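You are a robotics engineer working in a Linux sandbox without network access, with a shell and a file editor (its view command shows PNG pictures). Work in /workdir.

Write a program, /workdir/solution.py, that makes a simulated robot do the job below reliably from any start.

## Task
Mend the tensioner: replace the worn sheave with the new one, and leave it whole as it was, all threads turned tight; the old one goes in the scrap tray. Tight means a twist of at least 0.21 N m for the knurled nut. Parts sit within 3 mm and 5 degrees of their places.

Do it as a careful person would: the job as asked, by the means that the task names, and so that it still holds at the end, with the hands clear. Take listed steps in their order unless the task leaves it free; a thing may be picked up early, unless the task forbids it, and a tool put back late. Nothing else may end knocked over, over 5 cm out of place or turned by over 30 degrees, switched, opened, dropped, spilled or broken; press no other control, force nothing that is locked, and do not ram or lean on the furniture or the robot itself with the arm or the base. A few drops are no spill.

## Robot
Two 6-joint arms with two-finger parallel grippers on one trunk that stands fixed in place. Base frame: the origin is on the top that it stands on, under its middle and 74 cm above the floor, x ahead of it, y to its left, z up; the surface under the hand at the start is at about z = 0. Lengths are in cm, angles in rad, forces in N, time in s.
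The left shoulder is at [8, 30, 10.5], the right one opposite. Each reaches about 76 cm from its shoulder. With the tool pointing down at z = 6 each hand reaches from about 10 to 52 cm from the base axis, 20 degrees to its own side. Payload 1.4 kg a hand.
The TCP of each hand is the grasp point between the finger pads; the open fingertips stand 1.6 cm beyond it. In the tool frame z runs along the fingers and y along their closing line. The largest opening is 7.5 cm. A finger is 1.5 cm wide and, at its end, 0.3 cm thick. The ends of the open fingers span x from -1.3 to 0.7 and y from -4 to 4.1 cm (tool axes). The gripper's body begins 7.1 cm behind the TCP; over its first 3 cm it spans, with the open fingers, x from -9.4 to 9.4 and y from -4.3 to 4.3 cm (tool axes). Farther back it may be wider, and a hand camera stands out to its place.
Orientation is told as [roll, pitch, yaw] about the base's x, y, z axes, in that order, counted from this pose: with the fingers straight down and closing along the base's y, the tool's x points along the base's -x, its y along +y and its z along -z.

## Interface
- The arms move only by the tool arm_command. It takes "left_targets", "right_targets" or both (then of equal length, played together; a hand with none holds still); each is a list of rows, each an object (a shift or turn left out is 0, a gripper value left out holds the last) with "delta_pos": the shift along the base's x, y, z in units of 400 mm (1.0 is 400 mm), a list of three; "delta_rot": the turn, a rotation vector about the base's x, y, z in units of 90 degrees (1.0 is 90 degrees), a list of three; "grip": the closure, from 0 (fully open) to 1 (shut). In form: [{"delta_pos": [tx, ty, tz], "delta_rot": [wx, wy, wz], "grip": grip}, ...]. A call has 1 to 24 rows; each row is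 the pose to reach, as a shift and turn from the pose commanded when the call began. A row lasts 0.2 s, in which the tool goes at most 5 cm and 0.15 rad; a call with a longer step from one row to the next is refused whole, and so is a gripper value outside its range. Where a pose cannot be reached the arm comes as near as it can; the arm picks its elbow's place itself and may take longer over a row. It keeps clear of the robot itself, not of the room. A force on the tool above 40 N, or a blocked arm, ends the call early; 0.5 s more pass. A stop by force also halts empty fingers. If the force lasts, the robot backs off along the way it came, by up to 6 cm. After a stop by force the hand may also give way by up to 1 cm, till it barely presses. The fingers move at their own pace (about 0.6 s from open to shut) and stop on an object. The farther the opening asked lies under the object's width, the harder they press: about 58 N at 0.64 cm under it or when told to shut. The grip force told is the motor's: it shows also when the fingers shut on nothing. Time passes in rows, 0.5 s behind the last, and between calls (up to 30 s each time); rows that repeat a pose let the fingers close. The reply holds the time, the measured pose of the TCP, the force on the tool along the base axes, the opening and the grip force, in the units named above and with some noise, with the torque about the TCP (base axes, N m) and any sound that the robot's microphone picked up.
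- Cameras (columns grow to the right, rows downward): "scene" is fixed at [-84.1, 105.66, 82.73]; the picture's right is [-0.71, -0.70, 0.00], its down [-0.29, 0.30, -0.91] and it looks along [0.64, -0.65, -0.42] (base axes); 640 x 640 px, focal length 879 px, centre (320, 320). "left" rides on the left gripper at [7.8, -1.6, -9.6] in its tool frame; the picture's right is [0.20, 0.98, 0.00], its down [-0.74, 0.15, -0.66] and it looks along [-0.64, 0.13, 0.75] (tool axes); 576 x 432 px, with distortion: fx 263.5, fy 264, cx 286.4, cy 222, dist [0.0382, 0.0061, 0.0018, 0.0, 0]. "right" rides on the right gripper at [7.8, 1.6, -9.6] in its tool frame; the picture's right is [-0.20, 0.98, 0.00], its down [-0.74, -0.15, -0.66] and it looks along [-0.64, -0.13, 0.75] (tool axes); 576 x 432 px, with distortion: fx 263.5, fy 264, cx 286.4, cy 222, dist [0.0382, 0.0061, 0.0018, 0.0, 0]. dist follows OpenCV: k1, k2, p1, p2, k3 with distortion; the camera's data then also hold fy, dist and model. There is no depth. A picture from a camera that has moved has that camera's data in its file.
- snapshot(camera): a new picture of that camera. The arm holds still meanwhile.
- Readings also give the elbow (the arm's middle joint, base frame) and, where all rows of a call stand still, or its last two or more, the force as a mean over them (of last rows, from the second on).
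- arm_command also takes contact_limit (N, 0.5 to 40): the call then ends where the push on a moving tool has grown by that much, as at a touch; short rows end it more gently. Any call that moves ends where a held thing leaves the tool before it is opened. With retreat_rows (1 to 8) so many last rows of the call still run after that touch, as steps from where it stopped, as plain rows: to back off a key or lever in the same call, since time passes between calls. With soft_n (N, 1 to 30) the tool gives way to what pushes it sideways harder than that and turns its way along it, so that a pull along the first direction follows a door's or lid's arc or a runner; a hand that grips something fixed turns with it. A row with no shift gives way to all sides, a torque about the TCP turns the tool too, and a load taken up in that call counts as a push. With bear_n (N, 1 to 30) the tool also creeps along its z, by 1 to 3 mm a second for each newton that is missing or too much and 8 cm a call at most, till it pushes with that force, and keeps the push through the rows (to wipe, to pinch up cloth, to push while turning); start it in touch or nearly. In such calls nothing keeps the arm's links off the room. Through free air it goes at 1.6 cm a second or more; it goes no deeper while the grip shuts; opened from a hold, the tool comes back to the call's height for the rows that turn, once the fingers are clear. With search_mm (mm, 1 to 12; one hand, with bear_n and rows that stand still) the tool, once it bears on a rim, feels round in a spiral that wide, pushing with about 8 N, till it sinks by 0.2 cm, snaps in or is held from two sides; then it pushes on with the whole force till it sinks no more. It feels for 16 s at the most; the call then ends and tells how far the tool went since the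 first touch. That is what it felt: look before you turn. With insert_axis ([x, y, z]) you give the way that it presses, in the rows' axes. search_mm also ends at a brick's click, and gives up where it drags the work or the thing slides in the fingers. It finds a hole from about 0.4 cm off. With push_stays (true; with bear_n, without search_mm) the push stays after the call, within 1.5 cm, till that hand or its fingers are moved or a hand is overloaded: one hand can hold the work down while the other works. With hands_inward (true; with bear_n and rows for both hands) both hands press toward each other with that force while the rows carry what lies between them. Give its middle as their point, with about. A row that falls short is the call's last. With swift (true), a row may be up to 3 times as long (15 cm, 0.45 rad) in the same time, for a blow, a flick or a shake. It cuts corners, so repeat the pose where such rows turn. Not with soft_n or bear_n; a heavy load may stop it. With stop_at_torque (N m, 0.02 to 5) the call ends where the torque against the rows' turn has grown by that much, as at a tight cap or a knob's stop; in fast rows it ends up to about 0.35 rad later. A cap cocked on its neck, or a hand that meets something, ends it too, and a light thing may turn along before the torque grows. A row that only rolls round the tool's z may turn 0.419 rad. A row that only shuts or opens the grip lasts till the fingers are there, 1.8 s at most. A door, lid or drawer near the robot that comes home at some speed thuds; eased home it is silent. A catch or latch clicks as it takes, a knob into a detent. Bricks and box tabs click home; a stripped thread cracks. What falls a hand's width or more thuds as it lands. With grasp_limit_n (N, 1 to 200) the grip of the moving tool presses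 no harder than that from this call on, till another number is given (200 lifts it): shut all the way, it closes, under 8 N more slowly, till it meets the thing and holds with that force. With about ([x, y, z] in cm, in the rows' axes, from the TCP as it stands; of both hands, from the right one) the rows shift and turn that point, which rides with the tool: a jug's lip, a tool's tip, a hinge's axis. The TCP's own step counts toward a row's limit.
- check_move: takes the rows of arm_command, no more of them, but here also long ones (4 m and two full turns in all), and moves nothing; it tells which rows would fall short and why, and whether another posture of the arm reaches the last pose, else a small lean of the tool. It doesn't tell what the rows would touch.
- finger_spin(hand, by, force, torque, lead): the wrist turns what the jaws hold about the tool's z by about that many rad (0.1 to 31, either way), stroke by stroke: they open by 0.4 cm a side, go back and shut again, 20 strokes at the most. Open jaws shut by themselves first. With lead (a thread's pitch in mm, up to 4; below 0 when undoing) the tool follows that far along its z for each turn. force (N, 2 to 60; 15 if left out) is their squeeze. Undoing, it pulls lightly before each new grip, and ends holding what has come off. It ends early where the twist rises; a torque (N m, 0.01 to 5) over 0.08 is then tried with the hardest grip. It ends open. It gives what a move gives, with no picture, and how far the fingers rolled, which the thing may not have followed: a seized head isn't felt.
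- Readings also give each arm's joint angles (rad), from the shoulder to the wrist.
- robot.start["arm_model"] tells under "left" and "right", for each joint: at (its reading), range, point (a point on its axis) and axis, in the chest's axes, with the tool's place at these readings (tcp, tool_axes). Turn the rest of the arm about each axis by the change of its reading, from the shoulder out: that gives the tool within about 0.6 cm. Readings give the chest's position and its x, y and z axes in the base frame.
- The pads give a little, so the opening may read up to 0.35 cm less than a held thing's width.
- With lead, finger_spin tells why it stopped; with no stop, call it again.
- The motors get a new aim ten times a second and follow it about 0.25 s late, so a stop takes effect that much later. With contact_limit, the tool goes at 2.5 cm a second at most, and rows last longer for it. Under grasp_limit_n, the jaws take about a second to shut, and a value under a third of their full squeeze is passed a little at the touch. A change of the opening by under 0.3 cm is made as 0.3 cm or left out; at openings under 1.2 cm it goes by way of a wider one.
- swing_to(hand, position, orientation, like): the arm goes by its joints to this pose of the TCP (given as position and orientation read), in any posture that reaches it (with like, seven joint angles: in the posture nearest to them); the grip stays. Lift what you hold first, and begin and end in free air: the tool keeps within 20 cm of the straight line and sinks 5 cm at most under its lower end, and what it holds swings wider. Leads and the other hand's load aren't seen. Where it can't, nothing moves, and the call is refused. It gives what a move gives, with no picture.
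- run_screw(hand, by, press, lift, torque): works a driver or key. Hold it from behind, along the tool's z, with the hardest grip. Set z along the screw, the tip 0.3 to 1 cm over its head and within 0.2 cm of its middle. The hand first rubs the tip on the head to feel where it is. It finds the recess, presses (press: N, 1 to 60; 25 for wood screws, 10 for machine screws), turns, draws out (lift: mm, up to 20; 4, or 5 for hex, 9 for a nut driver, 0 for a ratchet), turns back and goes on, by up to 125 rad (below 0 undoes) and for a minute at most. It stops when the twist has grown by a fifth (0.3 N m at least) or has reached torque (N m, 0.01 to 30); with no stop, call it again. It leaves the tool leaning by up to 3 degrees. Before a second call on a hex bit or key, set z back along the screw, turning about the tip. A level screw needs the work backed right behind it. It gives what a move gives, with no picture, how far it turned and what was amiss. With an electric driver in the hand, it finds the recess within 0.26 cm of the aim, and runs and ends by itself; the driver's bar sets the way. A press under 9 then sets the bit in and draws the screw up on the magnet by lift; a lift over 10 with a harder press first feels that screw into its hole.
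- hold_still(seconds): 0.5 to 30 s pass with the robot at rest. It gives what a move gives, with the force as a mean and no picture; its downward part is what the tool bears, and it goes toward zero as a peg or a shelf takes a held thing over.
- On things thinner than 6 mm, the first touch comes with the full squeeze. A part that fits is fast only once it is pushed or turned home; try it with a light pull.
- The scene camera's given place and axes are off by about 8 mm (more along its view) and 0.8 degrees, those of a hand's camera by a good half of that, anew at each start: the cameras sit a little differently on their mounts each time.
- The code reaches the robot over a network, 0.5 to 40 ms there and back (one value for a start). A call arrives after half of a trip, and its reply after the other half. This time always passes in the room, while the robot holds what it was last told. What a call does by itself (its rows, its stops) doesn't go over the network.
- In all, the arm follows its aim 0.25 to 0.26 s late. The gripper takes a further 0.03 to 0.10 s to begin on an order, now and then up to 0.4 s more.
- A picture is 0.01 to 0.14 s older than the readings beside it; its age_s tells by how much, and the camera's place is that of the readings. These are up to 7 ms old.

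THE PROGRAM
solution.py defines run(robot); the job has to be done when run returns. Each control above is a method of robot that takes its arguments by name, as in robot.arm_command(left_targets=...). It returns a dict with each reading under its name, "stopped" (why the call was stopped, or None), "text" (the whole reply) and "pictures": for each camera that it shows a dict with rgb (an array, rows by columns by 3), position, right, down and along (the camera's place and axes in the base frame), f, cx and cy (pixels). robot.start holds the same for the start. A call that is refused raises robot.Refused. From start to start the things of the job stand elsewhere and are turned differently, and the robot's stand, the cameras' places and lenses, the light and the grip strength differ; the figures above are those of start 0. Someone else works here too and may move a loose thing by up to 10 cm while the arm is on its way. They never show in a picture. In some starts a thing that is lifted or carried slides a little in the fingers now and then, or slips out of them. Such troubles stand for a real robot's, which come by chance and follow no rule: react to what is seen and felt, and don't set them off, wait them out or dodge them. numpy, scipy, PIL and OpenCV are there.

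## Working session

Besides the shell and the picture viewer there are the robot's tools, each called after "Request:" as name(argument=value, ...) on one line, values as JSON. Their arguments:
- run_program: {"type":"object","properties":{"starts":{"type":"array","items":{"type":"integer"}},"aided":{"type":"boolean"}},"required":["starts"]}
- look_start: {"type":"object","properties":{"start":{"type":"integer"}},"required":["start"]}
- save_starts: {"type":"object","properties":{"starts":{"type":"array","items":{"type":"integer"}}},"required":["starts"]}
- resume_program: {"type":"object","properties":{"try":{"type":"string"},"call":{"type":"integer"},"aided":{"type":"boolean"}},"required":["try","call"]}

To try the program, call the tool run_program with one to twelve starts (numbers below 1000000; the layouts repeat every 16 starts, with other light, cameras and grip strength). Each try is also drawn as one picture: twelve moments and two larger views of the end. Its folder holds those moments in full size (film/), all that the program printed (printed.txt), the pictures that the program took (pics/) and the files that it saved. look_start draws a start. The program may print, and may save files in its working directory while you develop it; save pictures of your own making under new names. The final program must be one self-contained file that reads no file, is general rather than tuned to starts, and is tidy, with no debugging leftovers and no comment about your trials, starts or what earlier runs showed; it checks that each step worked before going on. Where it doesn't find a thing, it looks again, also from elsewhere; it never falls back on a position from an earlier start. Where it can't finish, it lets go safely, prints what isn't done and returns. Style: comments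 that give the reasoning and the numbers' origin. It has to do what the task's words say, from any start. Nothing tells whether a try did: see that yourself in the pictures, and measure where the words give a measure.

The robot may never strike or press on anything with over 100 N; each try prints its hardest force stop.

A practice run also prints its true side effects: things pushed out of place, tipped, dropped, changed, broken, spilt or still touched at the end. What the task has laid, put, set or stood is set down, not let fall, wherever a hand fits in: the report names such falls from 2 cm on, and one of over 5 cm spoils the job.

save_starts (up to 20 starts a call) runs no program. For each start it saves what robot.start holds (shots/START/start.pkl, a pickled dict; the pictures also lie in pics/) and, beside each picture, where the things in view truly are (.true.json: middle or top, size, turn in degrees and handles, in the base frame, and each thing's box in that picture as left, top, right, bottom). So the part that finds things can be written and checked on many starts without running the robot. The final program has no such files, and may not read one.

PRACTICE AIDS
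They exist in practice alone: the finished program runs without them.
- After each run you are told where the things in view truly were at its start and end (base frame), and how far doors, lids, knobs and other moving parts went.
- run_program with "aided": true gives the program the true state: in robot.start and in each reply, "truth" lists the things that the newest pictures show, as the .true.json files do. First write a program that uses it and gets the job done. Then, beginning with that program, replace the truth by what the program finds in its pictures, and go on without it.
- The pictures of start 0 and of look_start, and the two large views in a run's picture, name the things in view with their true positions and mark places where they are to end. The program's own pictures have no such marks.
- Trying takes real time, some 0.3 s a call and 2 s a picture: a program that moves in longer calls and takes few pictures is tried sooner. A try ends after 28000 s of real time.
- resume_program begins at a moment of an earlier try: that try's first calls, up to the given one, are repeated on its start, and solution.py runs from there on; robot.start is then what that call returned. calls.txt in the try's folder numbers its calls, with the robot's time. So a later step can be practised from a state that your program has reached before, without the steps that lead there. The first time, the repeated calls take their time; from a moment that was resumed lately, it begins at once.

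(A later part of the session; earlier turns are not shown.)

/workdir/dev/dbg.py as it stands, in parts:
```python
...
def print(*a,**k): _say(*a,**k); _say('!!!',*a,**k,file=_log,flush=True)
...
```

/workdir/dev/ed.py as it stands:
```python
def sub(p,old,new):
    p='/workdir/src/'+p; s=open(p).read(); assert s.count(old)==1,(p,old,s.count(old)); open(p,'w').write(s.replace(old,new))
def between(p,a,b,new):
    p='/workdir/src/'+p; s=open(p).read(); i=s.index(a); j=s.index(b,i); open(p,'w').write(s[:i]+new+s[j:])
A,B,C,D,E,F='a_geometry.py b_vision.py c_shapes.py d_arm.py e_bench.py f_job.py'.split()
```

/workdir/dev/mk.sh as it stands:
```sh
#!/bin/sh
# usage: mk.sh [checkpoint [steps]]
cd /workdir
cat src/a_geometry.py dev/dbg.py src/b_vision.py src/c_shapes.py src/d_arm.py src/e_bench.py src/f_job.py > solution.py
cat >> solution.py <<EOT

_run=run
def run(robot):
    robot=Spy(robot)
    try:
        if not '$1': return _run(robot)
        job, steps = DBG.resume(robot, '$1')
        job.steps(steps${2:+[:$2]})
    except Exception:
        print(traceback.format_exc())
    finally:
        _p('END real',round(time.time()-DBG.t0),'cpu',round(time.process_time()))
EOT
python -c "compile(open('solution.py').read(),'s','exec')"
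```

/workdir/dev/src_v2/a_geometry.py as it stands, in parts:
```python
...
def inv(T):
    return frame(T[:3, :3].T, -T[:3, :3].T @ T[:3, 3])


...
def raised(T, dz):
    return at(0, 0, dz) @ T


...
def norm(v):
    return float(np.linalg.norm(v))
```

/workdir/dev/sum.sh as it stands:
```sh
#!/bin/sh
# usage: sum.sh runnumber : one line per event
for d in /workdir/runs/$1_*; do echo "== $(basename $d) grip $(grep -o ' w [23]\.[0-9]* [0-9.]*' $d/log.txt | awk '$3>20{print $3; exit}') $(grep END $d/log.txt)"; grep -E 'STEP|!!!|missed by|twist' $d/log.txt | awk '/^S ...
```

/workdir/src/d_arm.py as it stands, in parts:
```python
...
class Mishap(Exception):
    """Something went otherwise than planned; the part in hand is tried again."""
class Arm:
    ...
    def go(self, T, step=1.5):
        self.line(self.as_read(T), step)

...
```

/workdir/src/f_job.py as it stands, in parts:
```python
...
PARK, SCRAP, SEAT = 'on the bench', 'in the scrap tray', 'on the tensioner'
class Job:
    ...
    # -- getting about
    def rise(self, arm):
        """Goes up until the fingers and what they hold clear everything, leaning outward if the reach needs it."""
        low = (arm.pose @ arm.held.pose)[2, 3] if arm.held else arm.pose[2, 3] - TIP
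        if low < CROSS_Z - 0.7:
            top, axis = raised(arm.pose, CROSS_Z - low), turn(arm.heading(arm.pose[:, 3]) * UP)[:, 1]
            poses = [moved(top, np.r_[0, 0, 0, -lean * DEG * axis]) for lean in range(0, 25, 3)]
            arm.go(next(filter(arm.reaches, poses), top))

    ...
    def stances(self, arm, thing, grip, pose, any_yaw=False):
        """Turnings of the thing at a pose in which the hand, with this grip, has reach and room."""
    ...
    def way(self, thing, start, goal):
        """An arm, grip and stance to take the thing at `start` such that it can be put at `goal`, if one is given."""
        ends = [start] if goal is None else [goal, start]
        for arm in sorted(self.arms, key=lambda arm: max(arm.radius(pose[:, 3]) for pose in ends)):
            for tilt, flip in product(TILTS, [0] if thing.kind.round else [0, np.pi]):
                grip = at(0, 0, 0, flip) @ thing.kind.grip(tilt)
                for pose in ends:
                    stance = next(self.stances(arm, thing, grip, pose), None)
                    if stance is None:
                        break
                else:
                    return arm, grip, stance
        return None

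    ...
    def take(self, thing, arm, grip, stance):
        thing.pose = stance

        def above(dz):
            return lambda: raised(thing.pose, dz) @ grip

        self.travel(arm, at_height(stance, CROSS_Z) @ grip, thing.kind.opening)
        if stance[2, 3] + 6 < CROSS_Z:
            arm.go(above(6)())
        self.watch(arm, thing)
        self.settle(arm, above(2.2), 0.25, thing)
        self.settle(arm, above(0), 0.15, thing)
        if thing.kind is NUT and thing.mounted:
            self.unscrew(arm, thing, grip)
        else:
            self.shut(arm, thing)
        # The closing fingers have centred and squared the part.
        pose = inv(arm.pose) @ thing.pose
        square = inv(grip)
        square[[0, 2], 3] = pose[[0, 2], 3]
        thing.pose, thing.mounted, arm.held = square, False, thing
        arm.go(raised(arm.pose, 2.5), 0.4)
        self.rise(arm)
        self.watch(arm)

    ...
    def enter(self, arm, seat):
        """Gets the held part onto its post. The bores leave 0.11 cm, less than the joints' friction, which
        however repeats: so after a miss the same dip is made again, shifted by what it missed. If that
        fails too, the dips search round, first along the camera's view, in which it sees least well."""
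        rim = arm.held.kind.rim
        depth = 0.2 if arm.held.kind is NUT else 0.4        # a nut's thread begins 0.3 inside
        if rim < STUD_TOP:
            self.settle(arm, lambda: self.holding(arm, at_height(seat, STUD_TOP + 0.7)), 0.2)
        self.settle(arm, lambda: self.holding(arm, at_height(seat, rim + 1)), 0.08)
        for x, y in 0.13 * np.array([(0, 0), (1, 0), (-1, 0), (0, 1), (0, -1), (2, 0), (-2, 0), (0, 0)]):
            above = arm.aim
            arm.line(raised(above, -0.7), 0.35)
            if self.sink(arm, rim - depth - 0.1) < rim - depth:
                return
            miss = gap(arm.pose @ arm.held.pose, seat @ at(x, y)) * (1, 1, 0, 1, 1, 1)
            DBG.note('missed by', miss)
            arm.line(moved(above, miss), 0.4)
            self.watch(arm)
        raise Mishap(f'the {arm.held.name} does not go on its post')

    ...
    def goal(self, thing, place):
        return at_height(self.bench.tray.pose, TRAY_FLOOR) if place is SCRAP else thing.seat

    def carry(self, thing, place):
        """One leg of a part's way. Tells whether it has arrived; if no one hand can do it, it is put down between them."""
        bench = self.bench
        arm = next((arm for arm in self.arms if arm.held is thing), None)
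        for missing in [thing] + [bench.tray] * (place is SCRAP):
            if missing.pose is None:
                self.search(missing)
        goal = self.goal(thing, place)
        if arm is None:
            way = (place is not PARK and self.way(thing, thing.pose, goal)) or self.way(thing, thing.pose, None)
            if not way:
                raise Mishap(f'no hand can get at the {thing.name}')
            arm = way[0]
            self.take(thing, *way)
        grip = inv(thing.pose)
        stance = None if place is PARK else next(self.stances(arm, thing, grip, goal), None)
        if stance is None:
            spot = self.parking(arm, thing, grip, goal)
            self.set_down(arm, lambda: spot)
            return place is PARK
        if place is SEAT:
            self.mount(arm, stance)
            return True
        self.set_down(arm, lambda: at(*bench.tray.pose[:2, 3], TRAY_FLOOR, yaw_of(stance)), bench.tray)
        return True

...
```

```bash
cd /workdir; cat > /tmp/e3.py <<'EOF'
exec(open('/workdir/dev/ed.py').read())
sub(F,"depth = 0.2 if arm","depth = 0.16 if arm")
between(F,"        goal = self.goal(thing, place)\n        if arm is None:","        if stance is None:\n            spot",'''        goal = self.goal(thing, place)
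        # A part that is still in hand after a mishap may sit askew, so it is taken anew before it goes on a post.
        onward = place is SCRAP or place is SEAT and arm is None
        if arm is None:
            way = (onward and self.way(thing, thing.pose, goal)) or self.way(thing, thing.pose, None)
            if not way:
                raise Mishap(f'no hand can get at the {thing.name}')
            arm = way[0]
            self.take(thing, *way)
        grip = inv(thing.pose)
        stance = next(self.stances(arm, thing, grip, goal), None) if onward else None
''')
EOF
python /tmp/e3.py; sh dev/mk.sh
```

```text
(no output)
```

Request:
run_program(starts=[17,18,19,20,21,23], aided=true)

```text
start 17: the program ran to its end; ended at 920 s after 668 calls; force stops 0; side effects: none; picture: runs/031_start17/film.png
truly, at the start (base frame, cm): sheave middle [30.5, 0.5, 3.0], turned -90.0 degrees; sheave middle [30.5, -10.5, 3.0], turned -90.0 degrees; sheave middle [30.5, 0.5, 6.3], turned -90.0 degrees; shaft spacer middle [30.5, 0.5, 8.0], turned -90.0 degrees; sheave middle [31.9, 20.1, 1.2], turned 78.0 degrees; shaft spacer middle [30.5, -10.5, 8.0], turned -90.0 degrees; tie bar middle [30.5, -5.0, 9.0], turned -90.0 degrees; knurled nut middle [30.5, 0.5, 10.2], turned -90.0 degrees; knurled nut middle [30.5, -10.5, 10.2], turned -90.0 degrees; worn sheave middle [30.5, -10.5, 6.3], turned -90.0 degrees; scrap top [23.9, -25.7, 0.4], turned -91.0 degrees; scrap tray middle [23.9, -25.7, 1.6], turned -91.0 degrees; tensioner leaflet middle [56.4, -6.4, 13.3], turned -74.0 degrees; sheave grease tin middle [68.0, 40.0, 3.8], turned -131.0 degrees; repair clipboard middle [63.0, -53.0, 0.6], turned -99.0 degrees
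truly, at the end (base frame, cm): sheave middle [30.5, 0.5, 3.0], turned -90.0 degrees; sheave middle [30.5, -10.5, 3.0], turned -90.0 degrees; sheave middle [30.5, 0.5, 6.3], turned -90.0 degrees; shaft spacer middle [30.5, 0.5, 8.0], turned -90.0 degrees; sheave middle [30.5, -10.5, 6.3], turned 41.0 degrees; shaft spacer middle [30.5, -10.5, 8.0], turned -87.0 degrees; tie bar middle [30.4, -5.1, 9.0], turned -90.0 degrees; knurled nut middle [30.5, 0.5, 10.2], turned 171.0 degrees; knurled nut middle [30.5, -10.5, 10.2], turned 165.0 degrees; worn sheave middle [24.0, -25.7, 1.6], turned -113.0 degrees; scrap top [23.9, -25.7, 0.4], turned -91.0 degrees; scrap tray middle [23.9, -25.7, 1.6], turned -91.0 degrees; repair clipboard middle [63.0, -53.0, 0.6], turned -99.0 degrees

start 18: the program ran to its end; ended at 928 s after 686 calls; force stops 0; side effects: none; picture: runs/031_start18/film.png
truly, at the start (base frame, cm): sheave middle [30.5, 0.5, 3.0], turned -90.0 degrees; sheave middle [30.5, -10.5, 3.0], turned -90.0 degrees; sheave middle [30.5, 0.5, 6.3], turned -90.0 degrees; shaft spacer middle [30.5, 0.5, 8.0], turned -90.0 degrees; sheave middle [9.3, 12.9, 1.2], turned -123.0 degrees; shaft spacer middle [30.5, -10.5, 8.0], turned -90.0 degrees; tie bar middle [30.5, -5.0, 9.0], turned -90.0 degrees; knurled nut middle [30.5, 0.5, 10.2], turned -90.0 degrees; knurled nut middle [30.5, -10.5, 10.2], turned -90.0 degrees; worn sheave middle [30.5, -10.5, 6.3], turned -90.0 degrees; scrap top [22.5, -33.6, 0.4], turned -107.0 degrees; scrap tray middle [22.5, -33.6, 1.6], turned -107.0 degrees; sheave grease tin middle [68.0, 40.0, 3.8], turned -131.0 degrees; tensioner leaflet middle [63.3, 7.9, 13.3], turned -90.0 degrees; repair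 clipboard middle [63.0, -53.0, 0.6], turned -99.0 degrees
truly, at the end (base frame, cm): sheave middle [30.5, 0.5, 3.0], turned -90.0 degrees; sheave middle [30.5, -10.5, 3.0], turned -90.0 degrees; sheave middle [30.5, 0.5, 6.3], turned -90.0 degrees; shaft spacer middle [30.5, 0.5, 8.0], turned -90.0 degrees; sheave middle [30.5, -10.5, 6.3], turned 159.0 degrees; shaft spacer middle [30.5, -10.5, 8.0], turned -90.0 degrees; tie bar middle [30.5, -4.9, 9.0], turned -90.0 degrees; knurled nut middle [30.5, 0.5, 10.2], turned 174.0 degrees; knurled nut middle [30.5, -10.5, 10.2], turned 167.0 degrees; worn sheave middle [22.6, -33.6, 1.6], turned -80.0 degrees; scrap top [22.5, -33.6, 0.4], turned -107.0 degrees; scrap tray middle [22.5, -33.6, 1.6], turned -107.0 degrees; sheave grease tin middle [68.0, 40.0, 3.8], turned -131.0 degrees; repair clipboard middle [63.0, -53.0, 0.6], turned -99.0 degrees

start 19: the program ran to its end; ended at 885 s after 644 calls; force stops 0; side effects: none; picture: runs/031_start19/film.png
truly, at the start (base frame, cm): sheave middle [25.5, -4.5, 3.0], turned -90.0 degrees; sheave middle [25.5, -15.5, 3.0], turned -90.0 degrees; sheave middle [25.5, -4.5, 6.3], turned -90.0 degrees; shaft spacer middle [25.5, -4.5, 8.0], turned -90.0 degrees; sheave middle [14.2, 18.3, 1.2], turned -4.0 degrees; shaft spacer middle [25.5, -15.5, 8.0], turned -90.0 degrees; tie bar middle [25.5, -10.0, 9.0], turned -90.0 degrees; knurled nut middle [25.5, -4.5, 10.2], turned -90.0 degrees; knurled nut middle [25.5, -15.5, 10.2], turned -90.0 degrees; worn sheave middle [25.5, -15.5, 6.3], turned -90.0 degrees; scrap top [37.9, -32.0, 0.4], turned -93.0 degrees; scrap tray middle [37.9, -32.0, 1.6], turned -93.0 degrees; sheave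 grease tin middle [63.0, 35.0, 3.8], turned -131.0 degrees; tensioner leaflet middle [59.6, -7.3, 13.3], turned -90.0 degrees; repair clipboard middle [58.0, -58.0, 0.6], turned -99.0 degrees
truly, at the end (base frame, cm): sheave middle [25.5, -4.5, 3.0], turned -90.0 degrees; sheave middle [25.5, -15.5, 3.0], turned -90.0 degrees; shaft spacer middle [25.5, -15.5, 4.7], turned -90.0 degrees; sheave middle [25.5, -4.5, 6.3], turned -90.0 degrees; shaft spacer middle [25.5, -4.5, 8.0], turned -90.0 degrees; sheave middle [25.5, -15.5, 6.3], turned -124.0 degrees; shaft spacer middle [25.5, -15.5, 8.0], turned -89.0 degrees; tie bar middle [25.5, -10.1, 9.0], turned -90.0 degrees; knurled nut middle [25.5, -4.5, 10.2], turned -176.0 degrees; knurled nut middle [25.5, -15.5, 10.2], turned 163.0 degrees; worn sheave middle [38.3, -32.1, 1.6], turned -128.0 degrees; scrap top [37.9, -32.0, 0.4], turned -93.0 degrees; scrap tray middle [37.9, -32.0, 1.6], turned -93.0 degrees; sheave grease tin middle [63.0, 35.0, 3.8], turned -131.0 degrees; repair clipboard middle [58.0, -58.0, 0.6], turned -99.0 degrees

start 20: the program ran to its end; ended at 902 s after 614 calls; force stops 0; side effects: none; picture: runs/031_start20/film.png
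truly, at the start (base frame, cm): sheave middle [25.5, 0.5, 3.0], turned -90.0 degrees; sheave middle [25.5, -10.5, 3.0], turned -90.0 degrees; sheave middle [25.5, 0.5, 6.3], turned -90.0 degrees; shaft spacer middle [25.5, 0.5, 8.0], turned -90.0 degrees; sheave middle [9.0, 14.1, 1.2], turned -131.0 degrees; shaft spacer middle [25.5, -10.5, 8.0], turned -90.0 degrees; tie bar middle [25.5, -5.0, 9.0], turned -90.0 degrees; knurled nut middle [25.5, 0.5, 10.2], turned -90.0 degrees; knurled nut middle [25.5, -10.5, 10.2], turned -90.0 degrees; worn sheave middle [25.5, -10.5, 6.3], turned -90.0 degrees; scrap top [25.1, -28.5, 0.4], turned -88.0 degrees; scrap tray middle [25.1, -28.5, 1.6], turned -88.0 degrees; tensioner leaflet middle [49.1, 8.7, 13.3], turned -86.0 degrees; repair clipboard middle [58.0, -53.0, 0.6], turned -99.0 degrees; sheave grease tin middle [63.0, 40.0, 3.8], turned -131.0 degrees
truly, at the end (base frame, cm): sheave middle [25.5, 0.5, 3.0], turned -90.0 degrees; sheave middle [25.5, -10.5, 3.0], turned -90.0 degrees; sheave middle [25.5, 0.5, 6.3], turned -90.0 degrees; shaft spacer middle [25.5, 0.5, 8.0], turned -90.0 degrees; sheave middle [25.5, -10.5, 6.3], turned 156.0 degrees; tie bar middle [25.4, -5.0, 9.0], turned -90.0 degrees; knurled nut middle [25.5, 0.5, 10.2], turned 161.0 degrees; knurled nut middle [25.5, -10.5, 10.2], turned 175.0 degrees; worn sheave middle [25.1, -28.5, 1.6], turned -131.0 degrees; scrap top [25.1, -28.5, 0.4], turned -88.0 degrees; scrap tray middle [25.1, -28.5, 1.6], turned -88.0 degrees; tensioner leaflet middle [49.1, 8.7, 13.3], turned -86.0 degrees; repair clipboard middle [58.0, -53.0, 0.6], turned -99.0 degrees

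start 21: the program ran to its end; ended at 896 s after 639 calls; force stops 0; side effects: none; picture: runs/031_start21/film.png
truly, at the start (base frame, cm): sheave middle [30.5, 10.5, 3.0], turned -90.0 degrees; sheave middle [30.5, -0.5, 3.0], turned -90.0 degrees; sheave middle [30.5, 10.5, 6.3], turned -90.0 degrees; shaft spacer middle [30.5, 10.5, 8.0], turned -90.0 degrees; sheave middle [25.7, 25.6, 1.2], turned 142.0 degrees; shaft spacer middle [30.5, -0.5, 8.0], turned -90.0 degrees; tie bar middle [30.5, 5.0, 9.0], turned -90.0 degrees; knurled nut middle [30.5, 10.5, 10.2], turned -90.0 degrees; knurled nut middle [30.5, -0.5, 10.2], turned -90.0 degrees; worn sheave middle [30.5, -0.5, 6.3], turned -90.0 degrees; scrap top [23.2, -23.8, 0.4], turned -76.0 degrees; scrap tray middle [23.2, -23.8, 1.6], turned -76.0 degrees; tensioner leaflet middle [54.4, 2.7, 13.3], turned -108.0 degrees; repair clipboard middle [63.0, -43.0, 0.6], turned -99.0 degrees; sheave grease tin middle [68.0, 50.0, 3.8], turned -131.0 degrees
truly, at the end (base frame, cm): sheave middle [30.5, 10.5, 3.0], turned -90.0 degrees; sheave middle [30.5, -0.5, 3.0], turned -90.0 degrees; sheave middle [30.5, 10.5, 6.3], turned -90.0 degrees; shaft spacer middle [30.5, 10.5, 8.0], turned -90.0 degrees; sheave middle [30.5, -0.5, 6.3], turned 77.0 degrees; shaft spacer middle [30.5, -0.5, 8.0], turned -90.0 degrees; tie bar middle [30.5, 5.0, 9.0], turned -90.0 degrees; knurled nut middle [30.5, 10.5, 10.2], turned 178.0 degrees; knurled nut middle [30.5, -0.5, 10.2], turned -139.0 degrees; worn sheave middle [23.1, -23.8, 1.6], turned -126.0 degrees; scrap top [23.2, -23.8, 0.4], turned -76.0 degrees; scrap tray middle [23.2, -23.8, 1.6], turned -76.0 degrees; sheave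 grease tin middle [68.0, 50.0, 3.8], turned -131.0 degrees; repair clipboard middle [63.0, -43.0, 0.6], turned -99.0 degrees
Trying again: the right arm stopped: out of reach.

start 23: the program ran to its end; ended at 921 s after 645 calls; force stops 0; side effects: none; picture: runs/031_start23/film.png
truly, at the start (base frame, cm): sheave middle [30.5, 15.5, 3.0], turned -90.0 degrees; sheave middle [30.5, 4.5, 3.0], turned -90.0 degrees; sheave middle [30.5, 15.5, 6.3], turned -90.0 degrees; shaft spacer middle [30.5, 15.5, 8.0], turned -90.0 degrees; sheave middle [28.9, 33.1, 1.2], turned 111.0 degrees; shaft spacer middle [30.5, 4.5, 8.0], turned -90.0 degrees; tie bar middle [30.5, 10.0, 9.0], turned -90.0 degrees; knurled nut middle [30.5, 15.5, 10.2], turned -90.0 degrees; knurled nut middle [30.5, 4.5, 10.2], turned -90.0 degrees; worn sheave middle [30.5, 4.5, 6.3], turned -90.0 degrees; scrap top [27.6, -11.7, 0.4], turned -102.0 degrees; tensioner leaflet middle [53.6, 21.3, 13.3], turned -100.0 degrees; scrap tray middle [27.6, -11.7, 1.6], turned -102.0 degrees; repair clipboard middle [63.0, -38.0, 0.6], turned -99.0 degrees; sheave grease tin middle [68.0, 55.0, 3.8], turned -131.0 degrees
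truly, at the end (base frame, cm): sheave middle [30.5, 15.5, 3.0], turned -90.0 degrees; sheave middle [30.5, 4.5, 3.0], turned -90.0 degrees; sheave middle [30.5, 15.5, 6.3], turned -90.0 degrees; shaft spacer middle [30.5, 15.5, 8.0], turned -90.0 degrees; sheave middle [30.5, 4.5, 6.3], turned 57.0 degrees; shaft spacer middle [30.5, 4.5, 8.0], turned -90.0 degrees; tie bar middle [30.5, 9.9, 9.0], turned -90.0 degrees; knurled nut middle [30.5, 15.5, 10.2], turned -33.0 degrees; knurled nut middle [30.5, 4.5, 10.2], turned 177.0 degrees; worn sheave middle [27.7, -11.7, 1.6], turned -106.0 degrees; scrap top [27.6, -11.7, 0.4], turned -102.0 degrees; scrap tray middle [27.6, -11.7, 1.6], turned -102.0 degrees; tensioner leaflet middle [53.6, 21.3, 13.3], turned -100.0 degrees; repair clipboard middle [63.0, -38.0, 0.6], turned -99.0 degrees
```

```bash
cd /workdir; sh dev/sum.sh 031; cp -r src dev/src_v3; cat runs/031_start17/printed.txt; tail -5 runs/031_start17/calls.txt | cut -c1-200
```

```text
== 031_start17 grip 58.0 END real 520 cpu 40
  @tie bar on the tensioner call 379
            missed by [ 0.18 -0.04 -0.   -0.    0.   -0.  ]
            missed by [ 0.09  0.07 -0.   -0.    0.   -0.  ]
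            missed by [-0.02 -0.31 -0.   -0.01  0.   -0.  ]
  twists 0.23 0.25 0.32 0.39 0.48 0.19 0.27 0.3 0.37 0.47 0.58 f=0.04
== 031_start18 grip 55.4 END real 519 cpu 47
  @right upper spacer on the tensioner call 345
            missed by [-0.26 -0.01 -0.   -0.01  0.01  0.  ]
            missed by [ 0.03  0.16 -0.    0.    0.    0.  ]
  @right nut on the tensioner call 565
            missed by [ 0.11 -0.1  -0.    0.   -0.   -0.  ]
  twists 0.2 0.28 0.36 0.38 0.52 0.19 0.29 0.32 0.36 0.48 0.53 f=0.04
== 031_start19 grip 53.3 END real 503 cpu 39
  @right nut on the tensioner call 529
            missed by [-0.11 -0.01 -0.   -0.    0.    0.  ]
  twists 0.18 0.23 0.27 0.35 0.44 0.49 0.1 0.28 0.31 0.33 0.32 0.5 0.52 f=0.06
== 031_start20 grip 58.5 END real 508 cpu 44
  twists 0.17 0.37 0.34 0.45 0.41 0.59 0.19 0.25 0.35 0.43 0.46 f=0.04
== 031_start21 grip 58.3 END real 499 cpu 37
  @right nut on the bench call 31
     !!! Trying again: the right arm stopped: out of reach.
  @tie bar on the tensioner call 377
            missed by [-0.13  0.   -0.    0.   -0.   -0.  ]
  @right nut on the tensioner call 518
            missed by [ 0.04  0.01 -0.    0.01 -0.01 -0.  ]
  twists 0.2 0.26 0.35 0.39 0.45 0.5 0.18 0.25 0.3 0.36 0.4 0.48 f=0.04
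== 031_start23 grip 53.8 END real 510 cpu 42
  @right upper spacer on the tensioner call 339
            missed by [ 0.03  0.02 -0.    0.    0.    0.  ]
            missed by [ 0.13 -0.09 -0.   -0.   -0.    0.  ]
  @left nut on the tensioner call 427
            missed by [ 0.   -0.05 -0.   -0.01 -0.   -0.  ]
  twists 0.25 0.28 0.4 0.4 0.52 0.2 0.26 0.31 0.43 0.5 f=0.05
664 913.7 s arm_command
665 914.6 s arm_command
666 916.3 s arm_command
667 916.3 s snapshot
668 920.0 s arm_command
```

View /workdir/runs/031_start17/film.png

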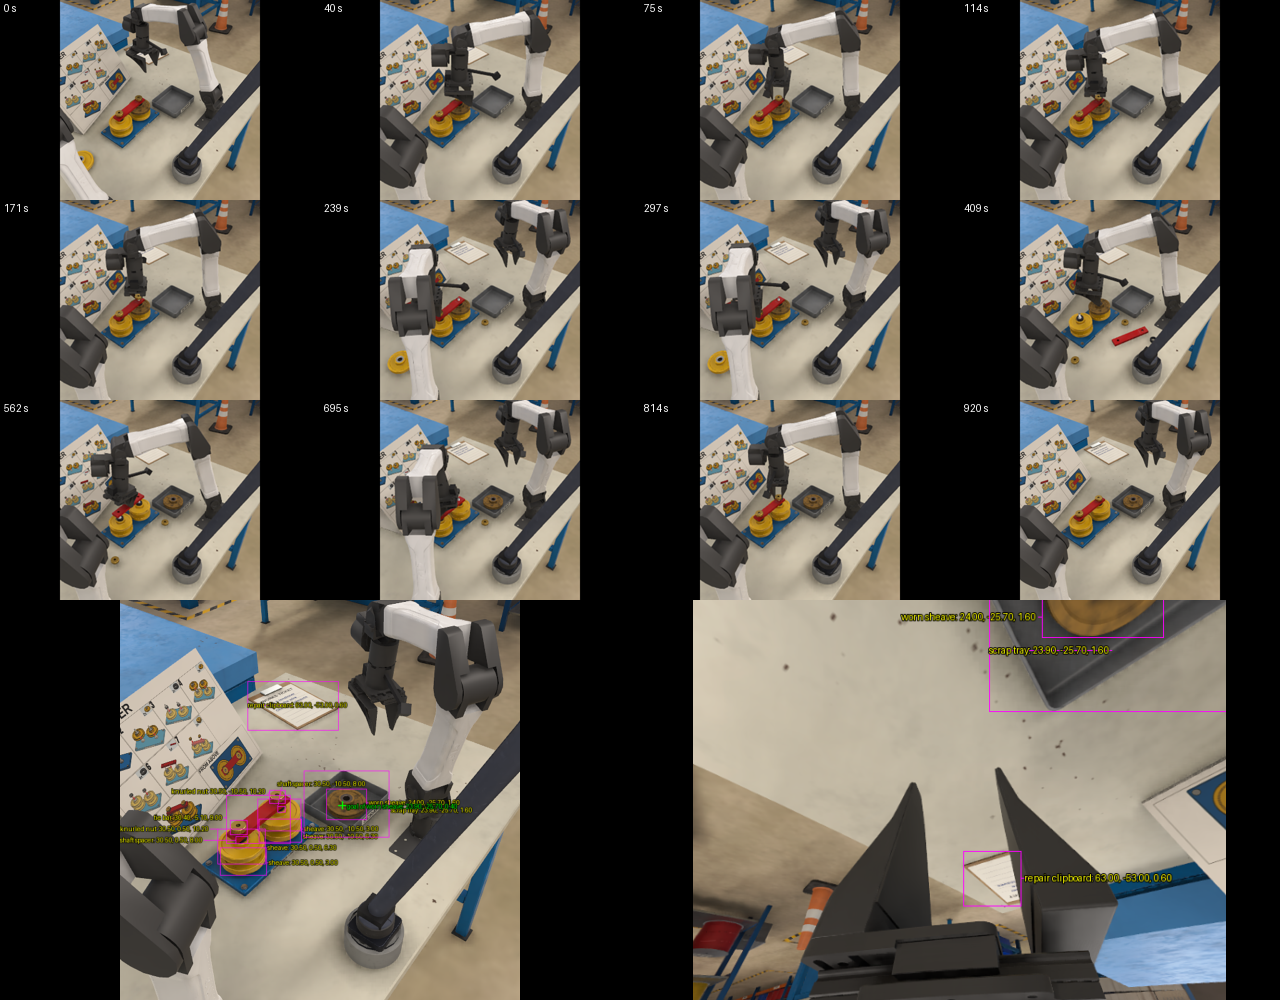

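```bash
cd /workdir; cat > dev/dist.py <<'EOF'
# disturbances as the program saw them
import pickle,sys,glob,numpy as np
np.set_printoptions(suppress=True, linewidth=200, precision=2)
def looks(run):
    out=[]
    with open(run+'/looks.pkl','rb') as f:
        while True:
            try: out.append(pickle.load(f))
            except EOFError: return out
for run in sorted(glob.glob(f'/workdir/runs/{sys.argv[1]}_*')):
    Ls=looks(run); msg=[]; last={}
    for L in Ls:
        for t in L['things']:
            if t['mounted']: last.pop(t['name'],None); continue
            k=t['name']; p=t['before']
            if k in last and last[k][0]==t['held']:
                D=np.linalg.inv(last[k][1])@p; d=np.linalg.norm(D[:3,3]); sw=np.degrees(np.arccos(min(1,D[2,2])))
                if (t['held'] and (d>.25 or sw>4)) or d>1.5: msg.append(f"look {L['n']} {k} {'slid' if t['held'] else 'moved'} {D[:3,3]} sw {sw:.0f}")
            last[k]=(t['held'],p)
    print(run.split('/')[-1],*msg,sep='\n    ')
EOF
python dev/dist.py 031; cat runs/031_*/log.txt | grep -o "\['.*'\]$" | sed -E 's/[0-9.]+/N/g' | sort | uniq -c | sort -rn | cut -c1-260 | head -20; grep -B12 -A8 '!!!' runs/031_start21/log.txt | cut -c1-330
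```

```text
031_start17
031_start18
031_start19
031_start20
031_start21
031_start23
      6 ['stopped in row N (right hand): the torque grew by the amount asked; the commanded pose is now the measured one']
      6 ['stopped in row N (left hand): the torque grew by the amount asked; the commanded pose is now the measured one']
      1 ['right hand out of reach, approached as far as the arm can: row N (row N: joint N at its end (N is at the shoulder); short by N cm and N rad)']
   [107] t=163.4 r pos [30.78 -1.33 12.08] spin -80 lag [-0.01  0.11 -0.37] [0.3 0.3 0.4] F [1.7 2.3 0.4] w 2.89 57.4   
   [108] t=168.3 r pos [31.18 -1.82 12.15] spin 80 lag [ 0.05 -0.08 -0.5 ] [-0.5 -0.1 -0.5] F [2.3 3.9 1.5] w 2.89 57.8 {'stop_at_torque': 0.3}  
   [109] t=169.7 r pos [31.15 -1.84 12.2 ] spin 80 lag [-0.01 -0.09 -1.13] [-0.9  0.5 -0.2] F [ 4.1  3.2 -3.7] w 2.89 57.9   
   [110] t=170.6 r pos [31.21 -1.82 12.14] spin 80 lag [ 0.06 -0.08 -0.3 ] [-0.6  0.1 -0.2] F [4.9 4.5 2.9] w 2.89 58.3   
  look 40 [111] r pos [31.18 -1.83 12.17] surprise [-0.03 -0.   -0.01] [-0.   0.   0.1] sd 0.03 372/376 | tie bar 43/43 [30.57  3.91  8.47] yaw 94.5 | new sheave 12/12 [24.05 24.25 -0.  ] | scrap tray 0/0 [ 25.19 -25.28  -0.  ] yaw 108.5 | right nut 44/44 [30.98 -1.55 10.11] | left nut 0/0 [30.13  9.42  9.46] | right lower sheav
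       nut z 10.114139567187483
   [112] t=172.1 r pos [31.25 -1.87 12.13] spin 80 lag [ 0.11 -0.12 -0.31] [-0.6  0.1 -0.4] F [ 0.2 -0.2  0.2] w 4.48 0.0   
   [113] t=175.1 r pos [30.75 -1.39 12.19] spin -80 lag [-0.05  0.04 -0.32] [0.3 0.2 0.3] F [7.3 8.9 3.8] w 4.48 0.1 {'swift': True}  
   [114] t=176.0 r pos [30.75 -1.35 12.15] spin -80 lag [-0.04  0.08 -0.36] [0.3 0.2 0.4] F [-0.5  1.3  0.7] w 2.73 57.9   
   [115] t=180.9 r pos [31.16 -1.88 12.24] spin 80 lag [ 0.02 -0.14 -0.45] [-0.7  0.3 -0.1] F [-4.8 -5.4 -3.1] w 2.7 58.0 {'stop_at_torque': 0.3}  
   [116] t=182.3 r pos [31.13 -1.89 12.74] spin 81 lag [-0.03 -0.14 -0.65] [-0.7  0.  -0.1] F [-0.2 -0.6 -1.2] w 2.7 58.1   
   [117] t=183.6 r pos [31.06 -1.99 14.12] spin 81 lag [-0.1  -0.1  -1.12] [-0.1  0.1  0.1] F [-1.6 -2.2 -1.6] w 2.7 57.4   ['right hand out of reach, approached as far as the arm can: row 4 (row 4: joint 4 at its end (1 is at the shoulder); short by 0.4 cm and 0.0 rad)']
!!! Trying again: the right arm stopped: out of reach.
   [118] t=186.9 r pos [ 19.74 -12.11  14.29] spin 0 lag [-0.03  0.1   0.12] [-0.1  0.  -0. ] F [-0.3  0.1 -1.8] w 2.7 58.1   
   [119] t=188.6 r pos [ 19.75 -12.16   8.22] spin 0 lag [-0.09  0.04  0.23] [ 0.  -0.1 -0. ] F [-0.3  0.5  0.7] w 2.7 58.0   
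      truth: knurled nut [18.7, -10.0, 6.9] y-109.0 t1
  look 41 [120] r pos [ 19.73 -12.16   8.25] surprise [-0.03 -0.    0.02] [0.  0.1 0.1] sd 0.1 46/62 | tie bar 0/0 [30.56  3.93  8.47] yaw 94.4 | new sheave 23/23 [24.12 24.12 -0.  ] | scrap tray 43/70 [ 25.42 -25.54  -0.  ] yaw 108.3 | right nut 42/42 [ 19.91 -11.94   6.25] ax [0.6 0.5] in [ 0.   -0.01  2.02] | left nut 0/0 [30
   [121] t=190.3 r pos [ 19.85 -12.17   5.97] spin 0 lag [-0.05  0.11  0.22] [-0.2 -0.   0. ] F [-0.3  0.1  0.1] w 2.7 58.1   
      truth: knurled nut [18.9, -10.0, 4.7] y-109.0 t2
  look 42 [122] r pos [ 19.84 -12.24   6.  ] surprise [-0.01 -0.03  0.03] [ 0.1 -0.   0. ] sd 0.07 61/75 | tie bar 0/0 [30.56  3.93  8.47] yaw 94.4 | new sheave 0/0 [24.12 24.12 -0.  ] | scrap tray 30/73 [ 25.42 -25.41  -0.  ] yaw 108.8 | right nut 44/44 [ 20.05 -12.01   4.  ] ax [0.1 0.4] in [ 0.   -0.01  2.03] | left nut 0/0 [
   [123] t=192.2 r pos [ 19.76 -12.3    3.  ] spin 0 lag [-0.09  0.03  0.24] [-0.3 -0.2  0.1] F [0.2 0.2 0.9] w 2.7 57.9   
```

```bash
cd /workdir; cat > /tmp/e4.py <<'EOF'
exec(open('/workdir/dev/ed.py').read())
sub(F,"def rise(self, arm):","def rise(self, arm, step=1.5):")
sub(F,"arm.go(next(filter(arm.reaches, poses), top))","arm.go(next(filter(arm.reaches, poses), top), step)")
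sub(F,"""        arm.go(raised(arm.pose, 2.5), 0.4)
        self.rise(arm)
""","""        self.rise(arm, 0.6)
""")
EOF
python /tmp/e4.py; sh dev/mk.sh
```

```text
(no output)
```

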